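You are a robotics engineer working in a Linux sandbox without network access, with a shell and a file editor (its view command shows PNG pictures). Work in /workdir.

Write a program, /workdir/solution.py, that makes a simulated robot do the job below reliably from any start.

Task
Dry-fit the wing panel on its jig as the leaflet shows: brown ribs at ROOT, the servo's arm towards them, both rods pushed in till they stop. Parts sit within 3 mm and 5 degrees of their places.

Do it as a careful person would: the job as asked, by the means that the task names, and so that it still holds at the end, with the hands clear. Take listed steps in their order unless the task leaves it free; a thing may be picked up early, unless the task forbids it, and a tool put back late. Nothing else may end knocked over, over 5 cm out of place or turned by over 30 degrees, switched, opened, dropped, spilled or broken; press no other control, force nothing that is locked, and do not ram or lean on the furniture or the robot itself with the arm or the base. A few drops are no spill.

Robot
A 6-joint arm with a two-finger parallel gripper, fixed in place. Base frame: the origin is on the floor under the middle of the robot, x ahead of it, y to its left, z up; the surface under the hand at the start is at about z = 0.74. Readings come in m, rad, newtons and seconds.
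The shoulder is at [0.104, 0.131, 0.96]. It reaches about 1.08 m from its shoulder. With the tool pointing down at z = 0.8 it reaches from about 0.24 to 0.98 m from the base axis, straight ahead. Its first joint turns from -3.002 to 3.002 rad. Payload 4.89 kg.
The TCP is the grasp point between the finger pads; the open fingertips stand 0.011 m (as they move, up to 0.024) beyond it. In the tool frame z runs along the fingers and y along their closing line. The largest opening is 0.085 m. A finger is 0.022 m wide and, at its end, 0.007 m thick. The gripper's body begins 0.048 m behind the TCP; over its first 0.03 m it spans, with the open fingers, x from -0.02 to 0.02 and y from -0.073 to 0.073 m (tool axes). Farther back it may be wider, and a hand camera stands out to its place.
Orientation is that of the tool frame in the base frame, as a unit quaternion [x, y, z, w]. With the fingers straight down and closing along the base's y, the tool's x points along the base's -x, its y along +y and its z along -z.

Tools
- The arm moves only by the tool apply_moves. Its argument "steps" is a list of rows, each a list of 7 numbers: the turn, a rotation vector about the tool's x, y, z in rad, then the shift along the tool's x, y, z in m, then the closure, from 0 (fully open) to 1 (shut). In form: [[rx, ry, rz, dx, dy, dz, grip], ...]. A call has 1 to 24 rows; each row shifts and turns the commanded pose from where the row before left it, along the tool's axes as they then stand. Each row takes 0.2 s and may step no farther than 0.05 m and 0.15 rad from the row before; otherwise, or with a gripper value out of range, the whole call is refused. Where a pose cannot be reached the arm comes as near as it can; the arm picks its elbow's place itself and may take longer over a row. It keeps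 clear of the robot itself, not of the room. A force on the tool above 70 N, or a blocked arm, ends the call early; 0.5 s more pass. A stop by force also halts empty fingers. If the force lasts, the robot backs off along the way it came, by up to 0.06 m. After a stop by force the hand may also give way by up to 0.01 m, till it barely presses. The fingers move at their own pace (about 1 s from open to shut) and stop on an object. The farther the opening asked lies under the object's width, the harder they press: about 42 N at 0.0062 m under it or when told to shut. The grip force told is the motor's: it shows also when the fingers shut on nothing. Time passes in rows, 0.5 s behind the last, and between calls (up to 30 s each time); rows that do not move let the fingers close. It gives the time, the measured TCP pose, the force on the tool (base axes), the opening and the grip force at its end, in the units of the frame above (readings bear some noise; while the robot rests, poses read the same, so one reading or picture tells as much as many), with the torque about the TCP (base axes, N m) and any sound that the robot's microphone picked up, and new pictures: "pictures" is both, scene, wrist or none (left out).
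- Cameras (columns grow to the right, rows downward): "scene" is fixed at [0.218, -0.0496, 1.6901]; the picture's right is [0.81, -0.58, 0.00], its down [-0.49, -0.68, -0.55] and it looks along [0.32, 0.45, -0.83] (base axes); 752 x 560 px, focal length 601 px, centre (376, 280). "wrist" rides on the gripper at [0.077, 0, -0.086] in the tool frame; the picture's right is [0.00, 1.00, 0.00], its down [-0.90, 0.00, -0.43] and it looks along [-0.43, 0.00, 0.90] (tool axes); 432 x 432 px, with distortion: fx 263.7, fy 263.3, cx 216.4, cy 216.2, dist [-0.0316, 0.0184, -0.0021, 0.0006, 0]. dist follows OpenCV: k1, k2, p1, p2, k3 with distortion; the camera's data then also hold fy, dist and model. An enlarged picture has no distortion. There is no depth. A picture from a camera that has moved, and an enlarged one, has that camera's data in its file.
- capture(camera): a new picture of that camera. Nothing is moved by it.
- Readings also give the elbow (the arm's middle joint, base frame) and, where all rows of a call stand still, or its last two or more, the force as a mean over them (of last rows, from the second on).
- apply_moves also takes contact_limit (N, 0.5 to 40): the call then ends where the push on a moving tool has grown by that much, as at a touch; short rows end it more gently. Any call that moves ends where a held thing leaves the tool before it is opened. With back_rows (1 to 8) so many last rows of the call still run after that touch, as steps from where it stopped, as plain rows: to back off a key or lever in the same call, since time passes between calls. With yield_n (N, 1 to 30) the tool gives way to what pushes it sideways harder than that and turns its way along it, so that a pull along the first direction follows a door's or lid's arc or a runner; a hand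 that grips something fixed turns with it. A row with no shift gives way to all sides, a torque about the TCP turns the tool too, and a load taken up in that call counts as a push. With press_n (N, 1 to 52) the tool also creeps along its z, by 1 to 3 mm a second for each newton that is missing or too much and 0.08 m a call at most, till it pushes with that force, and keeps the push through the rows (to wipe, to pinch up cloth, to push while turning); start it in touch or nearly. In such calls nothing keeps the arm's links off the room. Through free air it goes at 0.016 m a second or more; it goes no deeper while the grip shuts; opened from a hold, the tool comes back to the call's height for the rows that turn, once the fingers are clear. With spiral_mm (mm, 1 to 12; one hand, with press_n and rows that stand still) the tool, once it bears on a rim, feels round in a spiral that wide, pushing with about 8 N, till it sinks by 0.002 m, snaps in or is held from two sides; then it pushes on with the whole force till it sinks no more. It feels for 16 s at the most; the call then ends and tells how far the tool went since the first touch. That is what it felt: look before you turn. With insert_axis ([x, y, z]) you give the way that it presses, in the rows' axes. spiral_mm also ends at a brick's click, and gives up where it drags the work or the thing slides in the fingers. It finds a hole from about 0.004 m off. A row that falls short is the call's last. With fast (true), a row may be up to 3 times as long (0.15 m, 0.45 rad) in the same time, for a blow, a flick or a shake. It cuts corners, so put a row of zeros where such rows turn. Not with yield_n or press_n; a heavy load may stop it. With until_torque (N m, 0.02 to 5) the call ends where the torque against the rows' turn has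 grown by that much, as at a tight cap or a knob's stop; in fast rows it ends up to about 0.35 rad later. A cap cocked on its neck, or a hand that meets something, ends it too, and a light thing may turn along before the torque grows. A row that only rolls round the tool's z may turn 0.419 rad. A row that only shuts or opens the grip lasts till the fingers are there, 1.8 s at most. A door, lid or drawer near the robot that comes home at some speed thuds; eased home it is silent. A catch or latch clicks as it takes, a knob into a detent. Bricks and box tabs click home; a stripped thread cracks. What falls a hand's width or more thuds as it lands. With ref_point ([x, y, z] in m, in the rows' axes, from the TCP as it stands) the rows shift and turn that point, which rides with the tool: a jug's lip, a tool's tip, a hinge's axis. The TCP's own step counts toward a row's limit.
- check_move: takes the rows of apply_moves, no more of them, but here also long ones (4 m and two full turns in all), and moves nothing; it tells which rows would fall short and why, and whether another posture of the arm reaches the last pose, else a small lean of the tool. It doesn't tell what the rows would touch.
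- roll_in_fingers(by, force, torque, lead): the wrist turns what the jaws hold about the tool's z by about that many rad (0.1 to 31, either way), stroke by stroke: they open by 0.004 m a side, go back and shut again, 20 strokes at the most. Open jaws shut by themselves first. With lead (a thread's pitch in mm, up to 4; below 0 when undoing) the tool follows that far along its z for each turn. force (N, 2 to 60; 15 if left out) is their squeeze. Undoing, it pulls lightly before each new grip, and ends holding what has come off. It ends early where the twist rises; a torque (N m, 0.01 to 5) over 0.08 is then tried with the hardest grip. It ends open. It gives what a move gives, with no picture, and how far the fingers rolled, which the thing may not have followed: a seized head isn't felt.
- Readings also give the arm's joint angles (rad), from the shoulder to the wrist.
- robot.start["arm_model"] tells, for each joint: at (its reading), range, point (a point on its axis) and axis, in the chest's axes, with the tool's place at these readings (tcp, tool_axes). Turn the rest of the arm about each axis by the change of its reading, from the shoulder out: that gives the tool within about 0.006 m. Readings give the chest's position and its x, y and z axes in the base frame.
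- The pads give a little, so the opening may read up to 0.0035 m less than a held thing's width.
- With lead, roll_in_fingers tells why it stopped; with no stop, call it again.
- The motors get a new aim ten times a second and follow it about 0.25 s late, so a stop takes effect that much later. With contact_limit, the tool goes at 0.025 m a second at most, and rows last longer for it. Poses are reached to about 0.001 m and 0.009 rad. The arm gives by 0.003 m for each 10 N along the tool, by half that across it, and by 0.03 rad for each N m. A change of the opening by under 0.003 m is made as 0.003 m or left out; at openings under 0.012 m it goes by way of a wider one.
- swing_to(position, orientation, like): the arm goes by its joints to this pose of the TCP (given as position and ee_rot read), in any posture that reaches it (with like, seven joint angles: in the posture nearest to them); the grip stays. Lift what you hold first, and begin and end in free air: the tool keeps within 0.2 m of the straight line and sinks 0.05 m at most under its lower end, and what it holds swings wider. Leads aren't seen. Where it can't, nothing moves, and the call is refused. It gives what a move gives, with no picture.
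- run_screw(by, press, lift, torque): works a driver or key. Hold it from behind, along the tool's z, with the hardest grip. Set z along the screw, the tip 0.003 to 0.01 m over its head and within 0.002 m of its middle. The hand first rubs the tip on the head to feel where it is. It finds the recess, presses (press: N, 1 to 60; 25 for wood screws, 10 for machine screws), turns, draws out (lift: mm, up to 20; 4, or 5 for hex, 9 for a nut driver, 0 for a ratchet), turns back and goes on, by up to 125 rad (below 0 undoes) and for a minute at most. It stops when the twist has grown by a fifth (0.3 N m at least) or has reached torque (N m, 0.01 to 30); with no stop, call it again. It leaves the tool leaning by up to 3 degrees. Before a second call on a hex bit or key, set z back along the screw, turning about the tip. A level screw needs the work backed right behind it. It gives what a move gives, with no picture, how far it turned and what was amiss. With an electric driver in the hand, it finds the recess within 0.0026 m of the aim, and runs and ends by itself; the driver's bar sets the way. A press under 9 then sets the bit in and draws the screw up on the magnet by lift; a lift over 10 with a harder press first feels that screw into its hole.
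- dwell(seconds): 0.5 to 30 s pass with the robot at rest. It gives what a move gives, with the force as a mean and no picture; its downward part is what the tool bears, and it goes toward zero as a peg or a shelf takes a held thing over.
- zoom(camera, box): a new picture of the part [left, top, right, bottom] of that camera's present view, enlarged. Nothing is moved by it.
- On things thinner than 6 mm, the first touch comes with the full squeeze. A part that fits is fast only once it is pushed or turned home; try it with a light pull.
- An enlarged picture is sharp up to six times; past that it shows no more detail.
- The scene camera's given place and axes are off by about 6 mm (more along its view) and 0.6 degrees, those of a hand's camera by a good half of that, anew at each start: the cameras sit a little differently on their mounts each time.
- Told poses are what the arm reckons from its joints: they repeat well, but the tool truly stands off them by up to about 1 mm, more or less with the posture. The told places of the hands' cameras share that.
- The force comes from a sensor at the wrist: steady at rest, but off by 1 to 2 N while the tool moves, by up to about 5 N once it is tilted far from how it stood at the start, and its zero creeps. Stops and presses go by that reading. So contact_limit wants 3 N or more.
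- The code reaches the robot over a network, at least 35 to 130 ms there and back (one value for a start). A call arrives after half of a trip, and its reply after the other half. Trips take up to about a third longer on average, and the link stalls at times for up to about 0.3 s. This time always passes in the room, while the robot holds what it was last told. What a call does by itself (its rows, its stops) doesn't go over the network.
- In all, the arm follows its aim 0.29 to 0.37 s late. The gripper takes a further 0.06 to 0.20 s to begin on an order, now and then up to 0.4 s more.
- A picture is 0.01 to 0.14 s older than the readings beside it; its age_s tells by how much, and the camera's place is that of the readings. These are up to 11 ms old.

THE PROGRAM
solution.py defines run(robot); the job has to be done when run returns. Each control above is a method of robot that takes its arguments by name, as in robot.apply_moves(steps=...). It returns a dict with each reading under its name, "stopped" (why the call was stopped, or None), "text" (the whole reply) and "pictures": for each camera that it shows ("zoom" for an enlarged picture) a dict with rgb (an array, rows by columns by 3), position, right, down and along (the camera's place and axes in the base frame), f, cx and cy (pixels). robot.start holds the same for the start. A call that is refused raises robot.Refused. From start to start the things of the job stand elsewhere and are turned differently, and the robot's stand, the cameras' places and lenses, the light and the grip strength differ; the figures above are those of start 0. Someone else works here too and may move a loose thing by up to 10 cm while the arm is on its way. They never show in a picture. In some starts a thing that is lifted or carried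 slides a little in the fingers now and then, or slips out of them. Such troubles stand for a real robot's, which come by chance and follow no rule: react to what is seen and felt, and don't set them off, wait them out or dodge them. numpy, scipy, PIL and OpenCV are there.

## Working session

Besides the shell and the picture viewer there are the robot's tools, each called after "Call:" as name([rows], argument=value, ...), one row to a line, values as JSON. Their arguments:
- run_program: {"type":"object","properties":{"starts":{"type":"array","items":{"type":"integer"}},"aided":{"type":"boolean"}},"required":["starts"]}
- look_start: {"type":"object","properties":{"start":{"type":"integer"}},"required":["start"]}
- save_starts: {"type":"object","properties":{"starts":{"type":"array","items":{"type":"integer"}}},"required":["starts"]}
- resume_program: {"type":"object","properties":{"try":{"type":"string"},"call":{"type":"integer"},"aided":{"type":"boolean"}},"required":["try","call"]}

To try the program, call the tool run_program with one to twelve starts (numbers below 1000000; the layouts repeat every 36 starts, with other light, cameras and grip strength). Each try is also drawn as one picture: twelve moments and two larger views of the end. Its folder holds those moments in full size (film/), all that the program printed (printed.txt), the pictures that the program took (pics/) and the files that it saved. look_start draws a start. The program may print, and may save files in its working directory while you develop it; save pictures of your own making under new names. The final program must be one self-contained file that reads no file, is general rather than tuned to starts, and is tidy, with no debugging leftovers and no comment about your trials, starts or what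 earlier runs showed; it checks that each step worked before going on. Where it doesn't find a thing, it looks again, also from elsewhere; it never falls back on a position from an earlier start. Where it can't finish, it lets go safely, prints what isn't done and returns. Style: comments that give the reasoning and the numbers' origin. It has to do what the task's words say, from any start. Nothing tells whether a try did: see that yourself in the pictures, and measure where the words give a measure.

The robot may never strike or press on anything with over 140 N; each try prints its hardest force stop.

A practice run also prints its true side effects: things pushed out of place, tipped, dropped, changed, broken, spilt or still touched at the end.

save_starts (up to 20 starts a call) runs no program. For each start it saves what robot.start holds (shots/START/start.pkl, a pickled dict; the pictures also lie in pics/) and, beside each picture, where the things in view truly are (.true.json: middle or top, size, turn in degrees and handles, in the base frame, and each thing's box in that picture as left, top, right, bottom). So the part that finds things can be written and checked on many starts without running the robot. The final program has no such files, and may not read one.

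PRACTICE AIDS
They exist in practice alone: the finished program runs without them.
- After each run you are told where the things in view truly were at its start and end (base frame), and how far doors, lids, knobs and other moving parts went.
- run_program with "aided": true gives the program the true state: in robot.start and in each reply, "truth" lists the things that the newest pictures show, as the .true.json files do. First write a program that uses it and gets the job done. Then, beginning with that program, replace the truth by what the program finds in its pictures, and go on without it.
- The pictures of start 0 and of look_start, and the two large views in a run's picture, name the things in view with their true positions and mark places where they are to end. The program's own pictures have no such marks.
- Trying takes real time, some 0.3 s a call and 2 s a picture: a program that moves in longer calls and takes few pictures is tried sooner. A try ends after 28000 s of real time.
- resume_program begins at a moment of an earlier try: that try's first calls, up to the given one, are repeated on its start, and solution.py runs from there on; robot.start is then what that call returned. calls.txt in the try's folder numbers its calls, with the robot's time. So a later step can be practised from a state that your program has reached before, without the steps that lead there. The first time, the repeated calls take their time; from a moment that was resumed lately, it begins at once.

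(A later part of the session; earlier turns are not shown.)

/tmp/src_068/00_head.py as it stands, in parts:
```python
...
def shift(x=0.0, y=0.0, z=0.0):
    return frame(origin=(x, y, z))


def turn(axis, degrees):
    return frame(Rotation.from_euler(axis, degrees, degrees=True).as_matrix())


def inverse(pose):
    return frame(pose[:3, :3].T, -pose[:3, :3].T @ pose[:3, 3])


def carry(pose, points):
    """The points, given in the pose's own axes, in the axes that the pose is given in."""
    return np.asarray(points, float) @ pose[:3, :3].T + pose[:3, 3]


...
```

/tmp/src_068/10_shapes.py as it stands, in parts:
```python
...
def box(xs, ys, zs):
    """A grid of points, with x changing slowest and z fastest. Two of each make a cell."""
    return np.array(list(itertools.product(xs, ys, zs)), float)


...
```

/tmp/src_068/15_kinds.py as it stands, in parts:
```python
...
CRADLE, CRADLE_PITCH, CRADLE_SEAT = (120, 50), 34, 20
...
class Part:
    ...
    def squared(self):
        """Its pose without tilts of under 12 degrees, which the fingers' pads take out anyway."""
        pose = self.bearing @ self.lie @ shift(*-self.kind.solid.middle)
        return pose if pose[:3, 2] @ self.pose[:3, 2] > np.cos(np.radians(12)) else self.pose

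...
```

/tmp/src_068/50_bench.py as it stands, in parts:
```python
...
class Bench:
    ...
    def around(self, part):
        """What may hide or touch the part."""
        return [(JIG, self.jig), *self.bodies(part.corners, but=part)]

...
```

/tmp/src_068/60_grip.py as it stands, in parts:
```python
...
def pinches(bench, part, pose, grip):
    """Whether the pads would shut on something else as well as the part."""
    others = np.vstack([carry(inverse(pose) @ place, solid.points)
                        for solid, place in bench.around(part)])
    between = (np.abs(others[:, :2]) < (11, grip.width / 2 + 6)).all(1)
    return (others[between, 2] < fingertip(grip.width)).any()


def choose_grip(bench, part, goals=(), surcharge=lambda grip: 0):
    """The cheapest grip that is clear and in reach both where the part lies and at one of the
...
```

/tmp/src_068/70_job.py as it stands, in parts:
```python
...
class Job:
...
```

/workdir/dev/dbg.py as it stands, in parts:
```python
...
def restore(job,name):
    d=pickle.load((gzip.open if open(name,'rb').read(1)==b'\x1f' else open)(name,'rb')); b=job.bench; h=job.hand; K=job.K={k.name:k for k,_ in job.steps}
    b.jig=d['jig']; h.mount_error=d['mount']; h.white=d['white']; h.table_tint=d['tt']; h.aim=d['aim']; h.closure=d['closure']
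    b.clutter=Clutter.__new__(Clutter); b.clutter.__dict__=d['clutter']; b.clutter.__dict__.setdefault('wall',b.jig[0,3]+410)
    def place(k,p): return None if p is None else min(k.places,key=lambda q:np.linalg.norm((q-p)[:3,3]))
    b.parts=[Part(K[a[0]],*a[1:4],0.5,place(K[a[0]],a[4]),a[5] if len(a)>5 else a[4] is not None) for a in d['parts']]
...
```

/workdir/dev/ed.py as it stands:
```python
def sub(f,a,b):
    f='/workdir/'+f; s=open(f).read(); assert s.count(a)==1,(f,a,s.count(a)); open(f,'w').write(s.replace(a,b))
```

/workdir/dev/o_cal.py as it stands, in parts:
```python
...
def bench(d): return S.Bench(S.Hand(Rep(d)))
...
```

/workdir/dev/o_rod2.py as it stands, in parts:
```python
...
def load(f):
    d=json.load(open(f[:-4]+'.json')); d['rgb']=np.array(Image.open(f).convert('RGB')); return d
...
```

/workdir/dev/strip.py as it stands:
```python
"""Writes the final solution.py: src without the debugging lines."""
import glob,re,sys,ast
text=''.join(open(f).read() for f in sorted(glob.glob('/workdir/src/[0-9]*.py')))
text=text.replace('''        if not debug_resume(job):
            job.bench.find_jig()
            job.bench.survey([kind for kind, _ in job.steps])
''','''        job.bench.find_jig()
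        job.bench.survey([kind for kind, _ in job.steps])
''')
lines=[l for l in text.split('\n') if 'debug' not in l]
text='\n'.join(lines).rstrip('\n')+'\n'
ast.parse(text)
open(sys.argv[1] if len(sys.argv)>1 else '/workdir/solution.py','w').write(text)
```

```bash
cd /workdir; sed -n 1,48p src/15_kinds.py; grep -n "ROD_LENGTH =\|CRADLE" src/*.py | cut -c1-170; python3 - <<'EOF'
import gzip,pickle,glob,numpy as np
for d in sorted(glob.glob('runs/06[247]*')):
    fs=glob.glob(d+'/s[0-9]*.pkl')
    if not fs: continue
    s=pickle.load(gzip.open(fs[0])); c=s['clutter']['cradle']; J=s['jig']; r=np.linalg.inv(J)@c
    print(d,r[:3,3].round(1),np.degrees(np.arctan2(r[1,0],r[0,0])).round(1))
EOF
```

```text
# A colour is three logarithms: red over green, blue over green, and brightness, each against the
# jig's white. A thing's colours are a path from its lit faces to its shaded ones.
WHITE = [(0, 0, 0.2), (0, -0.03, -0.7)]
FIXTURE = [(-0.03, 0.09, -0.9), (-0.05, 0.05, -1.9)]
SERVO_CASE = [(-0.03, 0, -2.2), (0.03, 0, -1.2)]
SERVO_LABEL = [(1.05, -0.2, -1.45), (1.25, -0.2, -0.9), (0.75, 0, -0.5), (0.3, 0.08, -0.25)]


# The rods' holder: its plate, the rods' distance in it, and their undersides' height.
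CRADLE, CRADLE_PITCH, CRADLE_SEAT = (120, 50), 34, 20
QUARTER_TURNS = [frame(axes) for axes in Rotation.create_group("O").as_matrix()]


@dataclass(eq=False)
class Kind:
    """A kind of part."""
    name: str
    solid: Solid
    colours: list
    places: list                    # its poses on the jig
    entry: float                    # how far over its place it can first touch something
    depths: tuple                   # how far the fingertips go down past its top, best first
    stations: tuple = (0,)          # where along it the fingers may hold
    sides: tuple = ()               # the turns that lay it on another side than its foot
    symmetric: bool = False         # whether it is the same end for end
    face: tuple = ()                # paler colours that it shows with its side to the lamp

    def __post_init__(self):
        # Every 100 mm of a long part has to show its colours, or a shorter thing might pass for it.
        core, count = self.solid.core(), 1 + int(self.solid.size[0] / 100)
        self.pieces = np.array_split(core[np.argsort(core[:, 0])], count)

    def colours_at(self, pose):
        return self.colours if pose[2, 2] > 0.9 else [*self.face, *self.colours]

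    def patches(self, pose):
        """Pairs of points and of the colours that they have to show at that pose."""
        return [(carry(pose, piece), self.colours_at(pose)) for piece in self.pieces]

    def paint(self, pose, points, tints):
        """How near the tints, a row for each of its points, lie to its colours there."""
        return likeness(tints, self.colours_at(pose))

    @property
    def white(self):
        """Whether it has white on it, which hardly shows against the jig."""
        return self.colours is WHITE

src/10_shapes.py:124:ROD_LENGTH = 130
src/15_kinds.py:10:CRADLE, CRADLE_PITCH, CRADLE_SEAT = (120, 50), 34, 20
src/40_search.py:222:        matches = [best_match(kind, [clutter.cradle @ shift(y=side * CRADLE_PITCH / 2)], pictures,
src/50_bench.py:43:        _, self.cradle = plan.bars(dark.astype(np.float32), *CRADLE, 1)[0]
src/50_bench.py:44:        self.cradle[2, 3] = self.table + CRADLE_SEAT
src/50_bench.py:81:        return (np.abs(carry(inverse(self.cradle), point)[:2]) < np.divide(CRADLE, 2)).all()
src/50_bench.py:446:        rest = self.table + CRADLE_SEAT * self.clutter.in_cradle(rod.middle)
runs/062_start73 [ 156.2 -106.3    1.9] 90.0
runs/062_start75 [ 154.5 -105.9    1.8] 89.7
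runs/062_start79 [ 155.1 -106.3    1.8] 89.6
runs/062_start80 [ 156.2 -104.7    1.9] 89.9
runs/062_start82 [ 156.  -105.2    1.9] 90.0
runs/062_start83 [ 157.1 -104.7    1.9] 90.2
runs/062_start84 [ 156.3 -105.7    2. ] 90.2
runs/062_start85 [ 155.8 -104.9    2. ] 89.8
runs/062_start86 [ 156.  -105.2    1.8] 90.0
runs/062_start87 [ 155.5 -105.5    1.9] 89.9
runs/062_start88 [ 155.  -105.     2.1] 90.0
runs/062_start89 [ 155.4 -105.6    1.7] 89.9
runs/064_start20 [ 155.  -105.     1.9] 90.0
runs/064_start23 [ 155.  -106.3    1.6] 90.0
runs/064_start58 [ 156.2 -105.     2. ] 90.0
runs/067_start130 [ 155.  -106.3    1.8] 90.0
runs/067_start166 [ 153.7 -105.     2.3] 90.0
runs/067_start94 [ 156.3 -105.     1.9] 90.0
```

```bash
cd /workdir; python3 - <<'EOF'
import sys; sys.path.insert(0,'dev')
from ed import sub
sub('src/15_kinds.py','''CRADLE, CRADLE_PITCH, CRADLE_SEAT = (120, 50), 34, 20
''','''CRADLE, CRADLE_PITCH, CRADLE_SEAT = (120, 50), 34, 20
# Points in the prongs of its posts, from the middle between the rods' undersides.
CRADLE_PRONGS = box((-48, -39, 39, 48), (-22, -12, 12, 22), (3,))
''')
sub('src/60_grip.py','''    others = np.vstack([carry(inverse(pose) @ place, solid.points)
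                        for solid, place in bench.around(part)])
''','''    others = [carry(place, solid.points) for solid, place in bench.around(part)]
    others = carry(inverse(pose), np.vstack([*others, carry(bench.clutter.cradle, CRADLE_PRONGS)]))
''')
EOF
cat > /tmp/og.py <<'EOF'
import sys,glob,numpy as np,types
src=''.join(open(f).read() for f in sorted(glob.glob('/workdir/src/[0-9]*.py')))+open('/workdir/dev/dbg.py').read()
S=types.ModuleType('S'); sys.modules['S']=S; exec(compile(src,'src','exec'),S.__dict__)
class R: start=dict(position=[.6,0,1.],ee_rot=[0,1,0,0],finger_gap=.0852,force=[0,0,0])
for d,n in (('/workdir/runs/067_start166',647),):
    job=S.Job(R()); S.restore(job,d+'/s%d.pkl'%n); b=job.bench
    part=[p for p in b.parts if p.kind.name=='steel rod'][0]; p0=part.pose; place=part.kind.places[0]
    for dy in (0,3,-3,6,-6,12,-12,18,-18,30):
        part.pose=S.shift(*b.jig[:3,1]*dy)@p0
        goals=[b.jig@S.shift(y=-S.ROD_LEFT)@w for w in (place,place@S.turn('z',180))]
        g=S.choose_grip(b,part,goals)
        print(dy,g and (S.carry(S.inverse(b.clutter.cradle)@part.squared@g.tool,(0,0,24)),g.cost,(part.squared@g.tool)[2,2]))
EOF
python3 /tmp/og.py; dev/build.sh dev/dbg.py
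```

```text
0 (array([ 21.74, -22.42,   0.66]), np.float64(3.745642434431436), np.float64(-1.0))
3 (array([ 24.74, -22.42,   0.66]), np.float64(3.744533285252897), np.float64(-1.0))
-3 (array([ 18.74, -22.42,   0.65]), np.float64(3.7467529726051274), np.float64(-1.0))
6 (array([ 27.74, -22.42,   0.67]), np.float64(3.7434255543158357), np.float64(-1.0))
-6 (array([ 15.74, -22.42,   0.64]), np.float64(3.747864870263839), np.float64(-1.0))
12 (array([-12.26, -22.39,   0.69]), np.float64(3.8385669384820877), np.float64(-1.0))
-12 (array([  9.74, -22.42,   0.63]), np.float64(3.750092624698814), np.float64(-1.0))
18 (array([ -6.26, -22.39,   0.7 ]), np.float64(3.840812190296278), np.float64(-1.0))
-18 (array([  3.74, -22.42,   0.61]), np.float64(3.752325456520878), np.float64(-1.0))
30 (array([  5.74, -22.39,   0.73]), np.float64(3.8452891955946633), np.float64(-1.0))
```

Call:
run_program(starts=[180,181,182,183,184,185,186,187,188,189,190,191], aided=true)

```text
start 180: the program ran to its end; ended at 1559 s after 915 calls; force stops 0; side effects: none; picture: runs/069_start180/film.png
truly, at the start (base frame, m): tip plate middle [0.569, 0.722, 0.766], turned -90.0 degrees; pale rib middle [0.569, 0.867, 0.762], turned -90.0 degrees; pale rib middle [0.569, 0.838, 0.762], turned -90.0 degrees; pale rib middle [0.569, 0.78, 0.762], turned -90.0 degrees; pale rib middle [0.569, 0.751, 0.762], turned -90.0 degrees; pale rib middle [0.569, 0.664, 0.762], turned -90.0 degrees; root rib middle [0.569, 0.809, 0.762], turned -90.0 degrees; root rib middle [0.569, 0.693, 0.762], turned -90.0 degrees; slotted spar middle [0.583, 0.222, 0.742], turned -9.0 degrees; slotted spar middle [0.704, 0.074, 0.756], turned -1.0 degrees; leading edge strip middle [0.644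, 0.136, 0.76], turned 0.0 degrees; trailing edge strip middle [0.644, 0.105, 0.758], turned 0.0 degrees; top spar middle [0.563, -0.031, 0.743], turned -173.0 degrees; top spar middle [0.644, 0.043, 0.755], turned 0.0 degrees; wing joiner rod middle [0.717, 0.325, 0.764], turned -90.0 degrees; locating rod middle [0.751, 0.325, 0.763], turned -90.0 degrees
truly, at the end (base frame, m): tip plate middle [0.576, 0.584, 0.776], turned -90.0 degrees; pale rib middle [0.575, 0.54, 0.772], turned -90.0 degrees; pale rib middle [0.575, 0.496, 0.772], turned -90.0 degrees; pale rib middle [0.575, 0.452, 0.772], turned -90.0 degrees; pale rib middle [0.575, 0.408, 0.772], turned -90.0 degrees; pale rib middle [0.575, 0.365, 0.772], turned -90.0 degrees; root rib middle [0.575, 0.321, 0.772], turned -90.0 degrees; root rib middle [0.575, 0.277, 0.772], turned -90.0 degrees; slotted spar middle [0.603, 0.431, 0.765], turned 90.0 degrees; slotted spar middle [0.543, 0.431, 0.765], turned 90.0 degrees; leading edge strip middle [0.498, 0.431, 0.766], turned -90.0 degrees; trailing edge strip middle [0.653, 0.431, 0.764], turned -90.0 degrees; top spar middle [0.603, 0.426, 0.777], turned -90.0 degrees; top spar middle [0.543, 0.426, 0.782], turned -90.0 degrees; wing joiner rod middle [0.556, 0.297, 0.77], turned -90.0 degrees; locating rod middle [0.619, 0.298, 0.767], turned -90.0 degrees
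Trying again: the slotted spar is not between the fingers.
Trying again: the pale rib is not between the fingers.
Trying again: the top spar is no longer where it was.
Trying again: the top spar is not between the fingers.
The wing panel is dry-fitted.

start 181: the program ran to its end; ended at 1209 s after 772 calls; force stops 0; side effects: none; picture: runs/069_start181/film.png
truly, at the start (base frame, m): tip plate middle [0.619, 0.422, 0.766], turned -90.0 degrees; pale rib middle [0.619, 0.567, 0.762], turned -90.0 degrees; pale rib middle [0.619, 0.538, 0.762], turned -90.0 degrees; pale rib middle [0.619, 0.48, 0.762], turned -90.0 degrees; pale rib middle [0.619, 0.451, 0.762], turned -90.0 degrees; pale rib middle [0.619, 0.364, 0.762], turned -90.0 degrees; root rib middle [0.619, 0.509, 0.762], turned -90.0 degrees; root rib middle [0.619, 0.393, 0.762], turned -90.0 degrees; slotted spar middle [0.603, -0.072, 0.747], turned 2.0 degrees; slotted spar middle [0.694, -0.133, 0.759], turned 0.0 degrees; leading edge strip middle [0.694, -0.164, 0.76], turned 0.0 degrees; trailing edge strip middle [0.694, -0.195, 0.758], turned 0.0 degrees; top spar middle [0.694, -0.226, 0.755], turned 0.0 degrees; top spar middle [0.613, -0.304, 0.743], turned 161.0 degrees; wing joiner rod middle [0.767, 0.025, 0.764], turned -90.0 degrees; locating rod middle [0.801, 0.025, 0.763], turned -90.0 degrees
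truly, at the end (base frame, m): tip plate middle [0.626, 0.284, 0.776], turned -90.0 degrees; pale rib middle [0.625, 0.24, 0.772], turned -90.0 degrees; pale rib middle [0.625, 0.196, 0.772], turned -90.0 degrees; pale rib middle [0.625, 0.152, 0.772], turned -90.0 degrees; pale rib middle [0.625, 0.108, 0.772], turned -90.0 degrees; pale rib middle [0.625, 0.065, 0.772], turned -90.0 degrees; root rib middle [0.625, 0.021, 0.772], turned -90.0 degrees; root rib middle [0.625, -0.023, 0.772], turned -90.0 degrees; slotted spar middle [0.593, 0.131, 0.765], turned 90.0 degrees; slotted spar middle [0.653, 0.131, 0.765], turned 90.0 degrees; leading edge strip middle [0.548, 0.131, 0.766], turned -90.0 degrees; trailing edge strip middle [0.703, 0.131, 0.764], turned -90.0 degrees; top spar middle [0.592, 0.125, 0.782], turned -90.0 degrees; top spar middle [0.652, 0.126, 0.777], turned -90.0 degrees; wing joiner rod middle [0.606, -0.002, 0.77], turned -90.0 degrees; locating rod middle [0.669, -0.002, 0.767], turned -90.0 degrees
Trying again: the pale rib is not between the fingers.
The wing panel is dry-fitted.

start 182: the program ran to its end; ended at 1193 s after 727 calls; force stops 0; side effects: none; picture: runs/069_start182/film.png
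truly, at the start (base frame, m): tip plate middle [0.569, 0.671, 0.766], turned -90.0 degrees; pale rib middle [0.569, 0.816, 0.762], turned -90.0 degrees; pale rib middle [0.569, 0.787, 0.762], turned -90.0 degrees; pale rib middle [0.569, 0.729, 0.762], turned -90.0 degrees; pale rib middle [0.569, 0.7, 0.762], turned -90.0 degrees; pale rib middle [0.569, 0.613, 0.762], turned -90.0 degrees; root rib middle [0.569, 0.758, 0.762], turned -90.0 degrees; root rib middle [0.569, 0.642, 0.762], turned -90.0 degrees; slotted spar middle [0.577, 0.151, 0.756], turned -5.0 degrees; slotted spar middle [0.555, 0.191, 0.747], turned -1.0 degrees; leading edge strip middle [0.644, 0.086, 0.76], turned 0.0 degrees; trailing edge strip middle [0.793, -0.053, 0.746], turned -174.0 degrees; top spar middle [0.644, 0.024, 0.755], turned 0.0 degrees; top spar middle [0.644, -0.007, 0.755], turned 0.0 degrees; wing joiner rod middle [0.717, 0.275, 0.764], turned -90.0 degrees; locating rod middle [0.751, 0.275, 0.763], turned -90.0 degrees
truly, at the end (base frame, m): tip plate middle [0.575, 0.534, 0.776], turned -90.0 degrees; pale rib middle [0.576, 0.49, 0.772], turned -90.0 degrees; pale rib middle [0.576, 0.446, 0.772], turned -90.0 degrees; pale rib middle [0.576, 0.402, 0.772], turned -90.0 degrees; pale rib middle [0.576, 0.358, 0.772], turned -90.0 degrees; pale rib middle [0.576, 0.315, 0.772], turned -90.0 degrees; root rib middle [0.576, 0.271, 0.772], turned -90.0 degrees; root rib middle [0.576, 0.226, 0.772], turned -90.0 degrees; slotted spar middle [0.603, 0.38, 0.765], turned 90.0 degrees; slotted spar middle [0.543, 0.38, 0.765], turned 90.0 degrees; leading edge strip middle [0.498, 0.38, 0.766], turned -90.0 degrees; trailing edge strip middle [0.653, 0.38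, 0.764], turned -90.0 degrees; top spar middle [0.543, 0.376, 0.782], turned -90.0 degrees; top spar middle [0.603, 0.375, 0.777], turned -90.0 degrees; wing joiner rod middle [0.557, 0.247, 0.77], turned -90.0 degrees; locating rod middle [0.62, 0.248, 0.767], turned 90.0 degrees
Trying again: the servo is no longer where it was.
The wing panel is dry-fitted.

start 183: the program ran to its end; ended at 1169 s after 740 calls; force stops 0; side effects: none; picture: runs/069_start183/film.png
truly, at the start (base frame, m): tip plate middle [0.569, 0.722, 0.766], turned -90.0 degrees; pale rib middle [0.569, 0.867, 0.762], turned -90.0 degrees; pale rib middle [0.569, 0.838, 0.762], turned -90.0 degrees; pale rib middle [0.569, 0.78, 0.762], turned -90.0 degrees; pale rib middle [0.569, 0.751, 0.762], turned -90.0 degrees; pale rib middle [0.569, 0.664, 0.762], turned -90.0 degrees; root rib middle [0.569, 0.809, 0.762], turned -90.0 degrees; root rib middle [0.569, 0.693, 0.762], turned -90.0 degrees; slotted spar middle [0.603, 0.217, 0.755], turned -174.0 degrees; slotted spar middle [0.644, 0.167, 0.759], turned 0.0 degrees; leading edge strip middle [0.644, 0.136, 0.76], turned 0.0 degrees; trailing edge strip middle [0.644, 0.105, 0.758], turned 0.0 degrees; top spar middle [0.644, 0.074, 0.755], turned 0.0 degrees; top spar middle [0.491, -0.011, 0.743], turned -168.0 degrees; wing joiner rod middle [0.717, 0.325, 0.764], turned -90.0 degrees; locating rod middle [0.751, 0.325, 0.763], turned -90.0 degrees
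truly, at the end (base frame, m): tip plate middle [0.575, 0.585, 0.776], turned -90.0 degrees; pale rib middle [0.575, 0.54, 0.772], turned -90.0 degrees; pale rib middle [0.575, 0.496, 0.772], turned -90.0 degrees; pale rib middle [0.575, 0.452, 0.772], turned -90.0 degrees; pale rib middle [0.575, 0.408, 0.772], turned -90.0 degrees; pale rib middle [0.575, 0.365, 0.772], turned -90.0 degrees; root rib middle [0.575, 0.321, 0.772], turned -89.0 degrees; root rib middle [0.575, 0.277, 0.772], turned -90.0 degrees; slotted spar middle [0.543, 0.431, 0.765], turned -90.0 degrees; slotted spar middle [0.603, 0.431, 0.765], turned 90.0 degrees; leading edge strip middle [0.498, 0.43, 0.766], turned -90.0 degrees; trailing edge strip middle [0.653, 0.431, 0.764], turned -90.0 degrees; top spar middle [0.543, 0.426, 0.782], turned -90.0 degrees; top spar middle [0.603, 0.426, 0.777], turned -90.0 degrees; wing joiner rod middle [0.556, 0.297, 0.77], turned -90.0 degrees; locating rod middle [0.619, 0.298, 0.767], turned -90.0 degrees
The wing panel is dry-fitted.

start 184: the program ran to its end; ended at 1109 s after 700 calls; force stops 0; side effects: none; picture: runs/069_start184/film.png
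truly, at the start (base frame, m): tip plate middle [0.569, 0.572, 0.766], turned -90.0 degrees; pale rib middle [0.569, 0.717, 0.762], turned -90.0 degrees; pale rib middle [0.569, 0.688, 0.762], turned -90.0 degrees; pale rib middle [0.569, 0.63, 0.762], turned -90.0 degrees; pale rib middle [0.569, 0.601, 0.762], turned -90.0 degrees; pale rib middle [0.569, 0.514, 0.762], turned -90.0 degrees; root rib middle [0.569, 0.659, 0.762], turned -90.0 degrees; root rib middle [0.569, 0.543, 0.762], turned -90.0 degrees; slotted spar middle [0.644, 0.048, 0.759], turned 0.0 degrees; slotted spar middle [0.507, 0.09, 0.747], turned -177.0 degrees; leading edge strip middle [0.644, -0.014, 0.76], turned 0.0 degrees; trailing edge strip middle [0.644, -0.045, 0.758], turned 0.0 degrees; top spar middle [0.591, -0.162, 0.743], turned -171.0 degrees; top spar middle [0.573, -0.109, 0.752], turned -2.0 degrees; wing joiner rod middle [0.717, 0.175, 0.764], turned -90.0 degrees; locating rod middle [0.751, 0.175, 0.763], turned -90.0 degrees
truly, at the end (base frame, m): tip plate middle [0.576, 0.434, 0.776], turned -90.0 degrees; pale rib middle [0.576, 0.39, 0.772], turned -90.0 degrees; pale rib middle [0.576, 0.346, 0.772], turned -90.0 degrees; pale rib middle [0.576, 0.302, 0.772], turned -90.0 degrees; pale rib middle [0.576, 0.258, 0.772], turned -90.0 degrees; pale rib middle [0.576, 0.215, 0.772], turned -90.0 degrees; root rib middle [0.575, 0.171, 0.772], turned -90.0 degrees; root rib middle [0.575, 0.127, 0.772], turned -90.0 degrees; slotted spar middle [0.603, 0.281, 0.765], turned 90.0 degrees; slotted spar middle [0.543, 0.281, 0.765], turned -90.0 degrees; leading edge strip middle [0.498, 0.281, 0.766], turned -90.0 degrees; trailing edge strip middle [0.653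, 0.281, 0.764], turned -90.0 degrees; top spar middle [0.603, 0.276, 0.777], turned 90.0 degrees; top spar middle [0.543, 0.276, 0.782], turned -90.0 degrees; wing joiner rod middle [0.557, 0.147, 0.77], turned 90.0 degrees; locating rod middle [0.62, 0.148, 0.767], turned 90.0 degrees
The wing panel is dry-fitted.

start 185: the program ran to its end; ended at 1220 s after 772 calls; force stops 0; side effects: none; picture: runs/069_start185/film.png
truly, at the start (base frame, m): tip plate middle [0.569, 0.671, 0.766], turned -90.0 degrees; pale rib middle [0.569, 0.816, 0.762], turned -90.0 degrees; pale rib middle [0.569, 0.787, 0.762], turned -90.0 degrees; pale rib middle [0.569, 0.729, 0.762], turned -90.0 degrees; pale rib middle [0.569, 0.7, 0.762], turned -90.0 degrees; pale rib middle [0.569, 0.613, 0.762], turned -90.0 degrees; root rib middle [0.569, 0.758, 0.762], turned -90.0 degrees; root rib middle [0.569, 0.642, 0.762], turned -90.0 degrees; slotted spar middle [0.63, 0.162, 0.759], turned -1.0 degrees; slotted spar middle [0.644, 0.117, 0.759], turned 0.0 degrees; leading edge strip middle [0.644, 0.086, 0.76], turned 0.0 degrees; trailing edge strip middle [0.644, 0.055, 0.758], turned 0.0 degrees; top spar middle [0.617, 0.029, 0.755], turned -178.0 degrees; top spar middle [0.569, -0.054, 0.743], turned 166.0 degrees; wing joiner rod middle [0.717, 0.275, 0.764], turned -90.0 degrees; locating rod middle [0.751, 0.275, 0.763], turned -90.0 degrees
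truly, at the end (base frame, m): tip plate middle [0.576, 0.534, 0.776], turned -90.0 degrees; pale rib middle [0.575, 0.49, 0.772], turned -90.0 degrees; pale rib middle [0.575, 0.446, 0.772], turned -90.0 degrees; pale rib middle [0.575, 0.402, 0.772], turned -90.0 degrees; pale rib middle [0.575, 0.358, 0.772], turned -90.0 degrees; pale rib middle [0.575, 0.315, 0.772], turned -90.0 degrees; root rib middle [0.575, 0.271, 0.772], turned -90.0 degrees; root rib middle [0.575, 0.227, 0.772], turned -90.0 degrees; slotted spar middle [0.543, 0.38, 0.765], turned 90.0 degrees; slotted spar middle [0.603, 0.38, 0.765], turned 90.0 degrees; leading edge strip middle [0.498, 0.38, 0.766], turned -90.0 degrees; trailing edge strip middle [0.653, 0.38, 0.764], turned -90.0 degrees; top spar middle [0.542, 0.375, 0.782], turned 90.0 degrees; top spar middle [0.603, 0.375, 0.777], turned 90.0 degrees; wing joiner rod middle [0.556, 0.247, 0.77], turned -90.0 degrees; locating rod middle [0.619, 0.248, 0.767], turned 90.0 degrees
The wing panel is dry-fitted.

start 186: the program ran to its end; ended at 1186 s after 729 calls; force stops 0; side effects: none; picture: runs/069_start186/film.png
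truly, at the start (base frame, m): tip plate middle [0.569, 0.672, 0.766], turned -90.0 degrees; pale rib middle [0.569, 0.817, 0.762], turned -90.0 degrees; pale rib middle [0.569, 0.788, 0.762], turned -90.0 degrees; pale rib middle [0.569, 0.73, 0.762], turned -90.0 degrees; pale rib middle [0.569, 0.701, 0.762], turned -90.0 degrees; pale rib middle [0.569, 0.614, 0.762], turned -90.0 degrees; root rib middle [0.569, 0.759, 0.762], turned -90.0 degrees; root rib middle [0.569, 0.643, 0.762], turned -90.0 degrees; slotted spar middle [0.644, 0.172, 0.747], turned 1.0 degrees; slotted spar middle [0.64, 0.129, 0.759], turned -1.0 degrees; leading edge strip middle [0.644, 0.086, 0.76], turned 0.0 degrees; trailing edge strip middle [0.644, 0.055, 0.758], turned 0.0 degrees; top spar middle [0.644, 0.024, 0.755], turned 0.0 degrees; top spar middle [0.799, -0.033, 0.743], turned 2.0 degrees; wing joiner rod middle [0.717, 0.275, 0.764], turned -90.0 degrees; locating rod middle [0.751, 0.275, 0.763], turned -90.0 degrees
truly, at the end (base frame, m): tip plate middle [0.576, 0.534, 0.776], turned -90.0 degrees; pale rib middle [0.575, 0.49, 0.772], turned -90.0 degrees; pale rib middle [0.575, 0.446, 0.772], turned -90.0 degrees; pale rib middle [0.575, 0.402, 0.772], turned -90.0 degrees; pale rib middle [0.575, 0.358, 0.772], turned -90.0 degrees; pale rib middle [0.575, 0.315, 0.772], turned -90.0 degrees; root rib middle [0.575, 0.271, 0.772], turned -89.0 degrees; root rib middle [0.575, 0.227, 0.772], turned -90.0 degrees; slotted spar middle [0.543, 0.381, 0.765], turned 90.0 degrees; slotted spar middle [0.603, 0.381, 0.765], turned 90.0 degrees; leading edge strip middle [0.498, 0.38, 0.766], turned -90.0 degrees; trailing edge strip middle [0.652, 0.381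, 0.764], turned -90.0 degrees; top spar middle [0.542, 0.375, 0.782], turned -90.0 degrees; top spar middle [0.602, 0.376, 0.777], turned -90.0 degrees; wing joiner rod middle [0.556, 0.247, 0.77], turned -90.0 degrees; locating rod middle [0.62, 0.248, 0.767], turned 90.0 degrees
Trying again: the servo is no longer where it was.
The wing panel is dry-fitted.

start 187: the program ran to its end; ended at 1137 s after 691 calls; force stops 0; side effects: none; picture: runs/069_start187/film.png
truly, at the start (base frame, m): tip plate middle [0.569, 0.621, 0.766], turned -90.0 degrees; pale rib middle [0.569, 0.766, 0.762], turned -90.0 degrees; pale rib middle [0.569, 0.737, 0.762], turned -90.0 degrees; pale rib middle [0.569, 0.679, 0.762], turned -90.0 degrees; pale rib middle [0.569, 0.65, 0.762], turned -90.0 degrees; pale rib middle [0.569, 0.563, 0.762], turned -90.0 degrees; root rib middle [0.569, 0.708, 0.762], turned -90.0 degrees; root rib middle [0.569, 0.592, 0.762], turned -90.0 degrees; slotted spar middle [0.583, 0.119, 0.756], turned 2.0 degrees; slotted spar middle [0.589, -0.111, 0.747], turned -12.0 degrees; leading edge strip middle [0.644, 0.036, 0.76], turned 0.0 degrees; trailing edge strip middle [0.644, 0.005, 0.758], turned 0.0 degrees; top spar middle [0.644, -0.026, 0.755], turned 0.0 degrees; top spar middle [0.644, -0.057, 0.755], turned 0.0 degrees; wing joiner rod middle [0.717, 0.225, 0.764], turned -90.0 degrees; locating rod middle [0.751, 0.225, 0.763], turned -90.0 degrees
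truly, at the end (base frame, m): tip plate middle [0.576, 0.484, 0.776], turned -90.0 degrees; pale rib middle [0.576, 0.44, 0.772], turned -90.0 degrees; pale rib middle [0.576, 0.396, 0.772], turned -90.0 degrees; pale rib middle [0.576, 0.352, 0.772], turned -90.0 degrees; pale rib middle [0.576, 0.308, 0.772], turned -90.0 degrees; pale rib middle [0.576, 0.264, 0.772], turned -90.0 degrees; root rib middle [0.576, 0.22, 0.772], turned -90.0 degrees; root rib middle [0.576, 0.177, 0.772], turned -90.0 degrees; slotted spar middle [0.543, 0.33, 0.765], turned 90.0 degrees; slotted spar middle [0.603, 0.33, 0.765], turned 90.0 degrees; leading edge strip middle [0.498, 0.33, 0.766], turned -90.0 degrees; trailing edge strip middle [0.653, 0.33, 0.764], turned -90.0 degrees; top spar middle [0.543, 0.325, 0.782], turned -90.0 degrees; top spar middle [0.603, 0.325, 0.777], turned -90.0 degrees; wing joiner rod middle [0.558, 0.197, 0.77], turned 90.0 degrees; locating rod middle [0.62, 0.198, 0.767], turned 90.0 degrees
The wing panel is dry-fitted.

start 188: the program ran to its end; ended at 1132 s after 685 calls; force stops 0; side effects: none; picture: runs/069_start188/film.png
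truly, at the start (base frame, m): tip plate middle [0.569, 0.621, 0.766], turned -90.0 degrees; pale rib middle [0.569, 0.766, 0.762], turned -90.0 degrees; pale rib middle [0.569, 0.737, 0.762], turned -90.0 degrees; pale rib middle [0.569, 0.679, 0.762], turned -90.0 degrees; pale rib middle [0.569, 0.65, 0.762], turned -90.0 degrees; pale rib middle [0.569, 0.563, 0.762], turned -90.0 degrees; root rib middle [0.569, 0.708, 0.762], turned -90.0 degrees; root rib middle [0.569, 0.592, 0.762], turned -90.0 degrees; slotted spar middle [0.798, 0.109, 0.758], turned -7.0 degrees; slotted spar middle [0.644, 0.067, 0.759], turned 0.0 degrees; leading edge strip middle [0.644, 0.036, 0.76], turned 0.0 degrees; trailing edge strip middle [0.644, 0.005, 0.758], turned 0.0 degrees; top spar middle [0.571, -0.054, 0.752], turned -177.0 degrees; top spar middle [0.569, -0.095, 0.743], turned -4.0 degrees; wing joiner rod middle [0.717, 0.225, 0.764], turned -90.0 degrees; locating rod middle [0.751, 0.225, 0.763], turned -90.0 degrees
truly, at the end (base frame, m): tip plate middle [0.575, 0.484, 0.776], turned -90.0 degrees; pale rib middle [0.575, 0.44, 0.772], turned -90.0 degrees; pale rib middle [0.575, 0.396, 0.772], turned -90.0 degrees; pale rib middle [0.575, 0.352, 0.772], turned -90.0 degrees; pale rib middle [0.576, 0.308, 0.772], turned -90.0 degrees; pale rib middle [0.576, 0.264, 0.772], turned -90.0 degrees; root rib middle [0.576, 0.221, 0.772], turned -90.0 degrees; root rib middle [0.576, 0.176, 0.772], turned -90.0 degrees; slotted spar middle [0.603, 0.33, 0.765], turned 90.0 degrees; slotted spar middle [0.543, 0.33, 0.765], turned 90.0 degrees; leading edge strip middle [0.498, 0.33, 0.766], turned -90.0 degrees; trailing edge strip middle [0.653, 0.33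, 0.764], turned -90.0 degrees; top spar middle [0.543, 0.326, 0.782], turned 90.0 degrees; top spar middle [0.603, 0.326, 0.777], turned -90.0 degrees; wing joiner rod middle [0.558, 0.197, 0.77], turned 90.0 degrees; locating rod middle [0.62, 0.198, 0.767], turned 90.0 degrees
The wing panel is dry-fitted.

start 189: the program ran to its end; ended at 1383 s after 798 calls; force stops 0; side effects: none; picture: runs/069_start189/film.png
truly, at the start (base frame, m): tip plate middle [0.569, 0.672, 0.766], turned -90.0 degrees; pale rib middle [0.569, 0.817, 0.762], turned -90.0 degrees; pale rib middle [0.569, 0.788, 0.762], turned -90.0 degrees; pale rib middle [0.569, 0.73, 0.762], turned -90.0 degrees; pale rib middle [0.569, 0.701, 0.762], turned -90.0 degrees; pale rib middle [0.569, 0.614, 0.762], turned -90.0 degrees; root rib middle [0.569, 0.759, 0.762], turned -90.0 degrees; root rib middle [0.569, 0.643, 0.762], turned -90.0 degrees; slotted spar middle [0.633, 0.169, 0.754], turned 3.0 degrees; slotted spar middle [0.642, 0.131, 0.759], turned 0.0 degrees; leading edge strip middle [0.644, 0.086, 0.76], turned 0.0 degrees; trailing edge strip middle [0.644, 0.055, 0.758], turned 0.0 degrees; top spar middle [0.644, 0.024, 0.755], turned 0.0 degrees; top spar middle [0.571, -0.048, 0.743], turned 7.0 degrees; wing joiner rod middle [0.717, 0.275, 0.764], turned -90.0 degrees; locating rod middle [0.751, 0.275, 0.763], turned -90.0 degrees
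truly, at the end (base frame, m): tip plate middle [0.576, 0.534, 0.776], turned -90.0 degrees; pale rib middle [0.575, 0.491, 0.772], turned -90.0 degrees; pale rib middle [0.575, 0.446, 0.772], turned -90.0 degrees; pale rib middle [0.575, 0.402, 0.772], turned -90.0 degrees; pale rib middle [0.575, 0.358, 0.772], turned -90.0 degrees; pale rib middle [0.575, 0.315, 0.772], turned -90.0 degrees; root rib middle [0.575, 0.271, 0.772], turned -89.0 degrees; root rib middle [0.575, 0.227, 0.772], turned -90.0 degrees; slotted spar middle [0.543, 0.381, 0.765], turned 90.0 degrees; slotted spar middle [0.603, 0.381, 0.765], turned 90.0 degrees; leading edge strip middle [0.498, 0.381, 0.766], turned -90.0 degrees; trailing edge strip middle [0.652, 0.381, 0.764], turned -90.0 degrees; top spar middle [0.543, 0.376, 0.782], turned -90.0 degrees; top spar middle [0.603, 0.376, 0.777], turned -90.0 degrees; wing joiner rod middle [0.556, 0.248, 0.77], turned -90.0 degrees; locating rod middle [0.619, 0.248, 0.767], turned 90.0 degrees
Trying again: the servo is not between the fingers.
The wing panel is dry-fitted.

start 190: the program ran to its end; ended at 1282 s after 782 calls; force stops 0; side effects: none; picture: runs/069_start190/film.png
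truly, at the start (base frame, m): tip plate middle [0.569, 0.671, 0.766], turned -90.0 degrees; pale rib middle [0.569, 0.816, 0.762], turned -90.0 degrees; pale rib middle [0.569, 0.787, 0.762], turned -90.0 degrees; pale rib middle [0.569, 0.729, 0.762], turned -90.0 degrees; pale rib middle [0.569, 0.7, 0.762], turned -90.0 degrees; pale rib middle [0.569, 0.613, 0.762], turned -90.0 degrees; root rib middle [0.569, 0.758, 0.762], turned -90.0 degrees; root rib middle [0.569, 0.642, 0.762], turned -90.0 degrees; slotted spar middle [0.659, 0.134, 0.759], turned 1.0 degrees; slotted spar middle [0.724, 0.175, 0.747], turned 0.0 degrees; leading edge strip middle [0.644, 0.086, 0.76], turned 0.0 degrees; trailing edge strip middle [0.644, 0.055, 0.758], turned 0.0 degrees; top spar middle [0.643, 0.011, 0.755], turned -1.0 degrees; top spar middle [0.596, -0.067, 0.743], turned -1.0 degrees; wing joiner rod middle [0.717, 0.275, 0.764], turned -90.0 degrees; locating rod middle [0.751, 0.275, 0.763], turned -90.0 degrees
truly, at the end (base frame, m): tip plate middle [0.576, 0.535, 0.776], turned -90.0 degrees; pale rib middle [0.576, 0.49, 0.772], turned -90.0 degrees; pale rib middle [0.576, 0.446, 0.772], turned -90.0 degrees; pale rib middle [0.576, 0.402, 0.772], turned -90.0 degrees; pale rib middle [0.576, 0.358, 0.772], turned -90.0 degrees; pale rib middle [0.576, 0.315, 0.772], turned -90.0 degrees; root rib middle [0.576, 0.27, 0.772], turned -90.0 degrees; root rib middle [0.576, 0.226, 0.772], turned -90.0 degrees; slotted spar middle [0.603, 0.38, 0.765], turned 90.0 degrees; slotted spar middle [0.543, 0.38, 0.765], turned 90.0 degrees; leading edge strip middle [0.498, 0.38, 0.766], turned -90.0 degrees; trailing edge strip middle [0.653, 0.38, 0.764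], turned -90.0 degrees; top spar middle [0.543, 0.375, 0.782], turned 90.0 degrees; top spar middle [0.603, 0.375, 0.777], turned 90.0 degrees; wing joiner rod middle [0.558, 0.247, 0.77], turned 91.0 degrees; locating rod middle [0.621, 0.248, 0.767], turned 91.0 degrees
Trying again: the pale rib is not between the fingers.
The wing panel is dry-fitted.

start 191: the program ran to its end; ended at 1153 s after 685 calls; force stops 0; side effects: none; picture: runs/069_start191/film.png
truly, at the start (base frame, m): tip plate middle [0.569, 0.671, 0.766], turned -90.0 degrees; pale rib middle [0.569, 0.816, 0.762], turned -90.0 degrees; pale rib middle [0.569, 0.787, 0.762], turned -90.0 degrees; pale rib middle [0.569, 0.729, 0.762], turned -90.0 degrees; pale rib middle [0.569, 0.7, 0.762], turned -90.0 degrees; pale rib middle [0.569, 0.613, 0.762], turned -90.0 degrees; root rib middle [0.569, 0.758, 0.762], turned -90.0 degrees; root rib middle [0.569, 0.642, 0.762], turned -90.0 degrees; slotted spar middle [0.653, 0.182, 0.747], turned 1.0 degrees; slotted spar middle [0.644, 0.125, 0.759], turned -3.0 degrees; leading edge strip middle [0.644, 0.086, 0.76], turned 0.0 degrees; trailing edge strip middle [0.644, 0.055, 0.758], turned 0.0 degrees; top spar middle [0.725, -0.079, 0.743], turned 175.0 degrees; top spar middle [0.647, -0.011, 0.755], turned 9.0 degrees; wing joiner rod middle [0.717, 0.275, 0.764], turned -90.0 degrees; locating rod middle [0.751, 0.275, 0.763], turned -90.0 degrees
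truly, at the end (base frame, m): tip plate middle [0.576, 0.534, 0.776], turned -90.0 degrees; pale rib middle [0.576, 0.49, 0.772], turned -90.0 degrees; pale rib middle [0.576, 0.446, 0.772], turned -90.0 degrees; pale rib middle [0.576, 0.402, 0.772], turned -90.0 degrees; pale rib middle [0.575, 0.358, 0.772], turned -90.0 degrees; pale rib middle [0.575, 0.315, 0.772], turned -90.0 degrees; root rib middle [0.575, 0.27, 0.772], turned -90.0 degrees; root rib middle [0.575, 0.226, 0.772], turned -90.0 degrees; slotted spar middle [0.543, 0.38, 0.765], turned 90.0 degrees; slotted spar middle [0.603, 0.38, 0.765], turned 90.0 degrees; leading edge strip middle [0.498, 0.38, 0.766], turned -90.0 degrees; trailing edge strip middle [0.653, 0.38, 0.764], turned -90.0 degrees; top spar middle [0.603, 0.376, 0.777], turned 90.0 degrees; top spar middle [0.543, 0.376, 0.782], turned -90.0 degrees; wing joiner rod middle [0.556, 0.247, 0.77], turned -90.0 degrees; locating rod middle [0.619, 0.248, 0.767], turned 90.0 degrees
The wing panel is dry-fitted.
```

```bash
cd /workdir; for d in runs/069_*; do echo "$d: $(grep -c SPIRAL $d/log.txt) spiral, $(grep -c SLID $d/log.txt) slid, $(grep -c AUDIT $d/log.txt) audit, $(grep -c '^refused' $d/log.txt) refused, $(grep -c '^drag' $d/log.txt) drag, $(grep -c '^aside' $d/log.txt) aside, $(grep -c '^push' $d/log.txt) push, maxF $(grep -o 'F \[[^]]*\]' $d/moves.txt | tr -d 'F[]' | awk '{m=sqrt($1*$1+$2*$2+$3*$3); if(m>x)x=m} END{print x}') | $(grep 'END servo' $d/log.txt | tr '\n' ' ')"; done; r=runs/069_start; python3 dev/servo_ends.py /tmp/servos.png ${r}180,575,430 ${r}181,625,130 ${r}182,575,380 ${r}183,575,430 ${r}184,575,280 ${r}185,575,380 ${r}186,575,380 ${r}187,575,330 ${r}188,575,330 ${r}189,575,380 ${r}190,575,380 ${r}191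,575,380; python3 -c "
from PIL import Image
Image.open('/tmp/servos.png').resize((800,600)).save('/tmp/servos.png')"
```

```text
runs/069_start180: 2 spiral, 1 slid, 0 audit, 1 refused, 0 drag, 0 aside, 2 push, maxF 4.90408 | 
runs/069_start181: 4 spiral, 0 slid, 0 audit, 0 refused, 0 drag, 0 aside, 2 push, maxF 2.57876 | 
runs/069_start182: 0 spiral, 0 slid, 0 audit, 1 refused, 0 drag, 0 aside, 2 push, maxF 2.12368 | 
runs/069_start183: 3 spiral, 1 slid, 0 audit, 0 refused, 0 drag, 0 aside, 2 push, maxF 10.2479 | 
runs/069_start184: 2 spiral, 0 slid, 0 audit, 0 refused, 0 drag, 0 aside, 2 push, maxF 6.14573 | 
runs/069_start185: 3 spiral, 1 slid, 0 audit, 5 refused, 0 drag, 0 aside, 2 push, maxF 9.04765 | 
runs/069_start186: 2 spiral, 1 slid, 0 audit, 1 refused, 0 drag, 0 aside, 2 push, maxF 3.16702 | 
runs/069_start187: 3 spiral, 0 slid, 0 audit, 0 refused, 0 drag, 0 aside, 2 push, maxF 7.6092 | 
runs/069_start188: 3 spiral, 1 slid, 0 audit, 0 refused, 0 drag, 0 aside, 2 push, maxF 9.70206 | 
runs/069_start189: 1 spiral, 0 slid, 0 audit, 0 refused, 0 drag, 0 aside, 2 push, maxF 3.51852 | 
runs/069_start190: 4 spiral, 3 slid, 0 audit, 4 refused, 0 drag, 0 aside, 2 push, maxF 2.66458 | 
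runs/069_start191: 4 spiral, 0 slid, 0 audit, 0 refused, 0 drag, 0 aside, 2 push, maxF 3.09516 | 
```

View /tmp/servos.png

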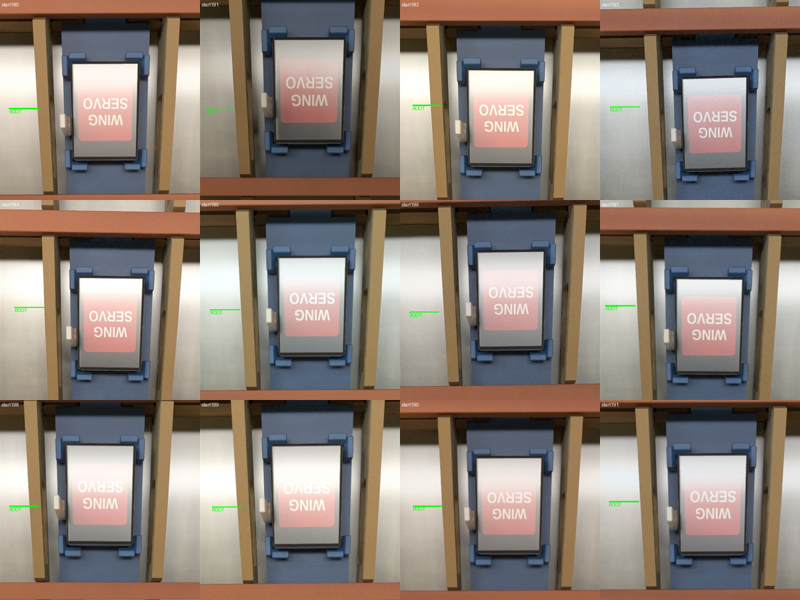

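```bash
cd /workdir; python3 dev/strip.py; python3 dev/lint.py solution.py | head -3; grep -c debug solution.py; md5sum solution.py; cp solution.py /tmp/solution_070.py; rm -rf /tmp/src_070; cp -r src /tmp/src_070
```

```text
unused in paint 328 {'points'}
unused in paint 374 {'pose'}
never used: ['__init__', '__post_init__', 'run']
0
ec0ec0a926093ca56ce8a331a7a950e3  solution.py
```

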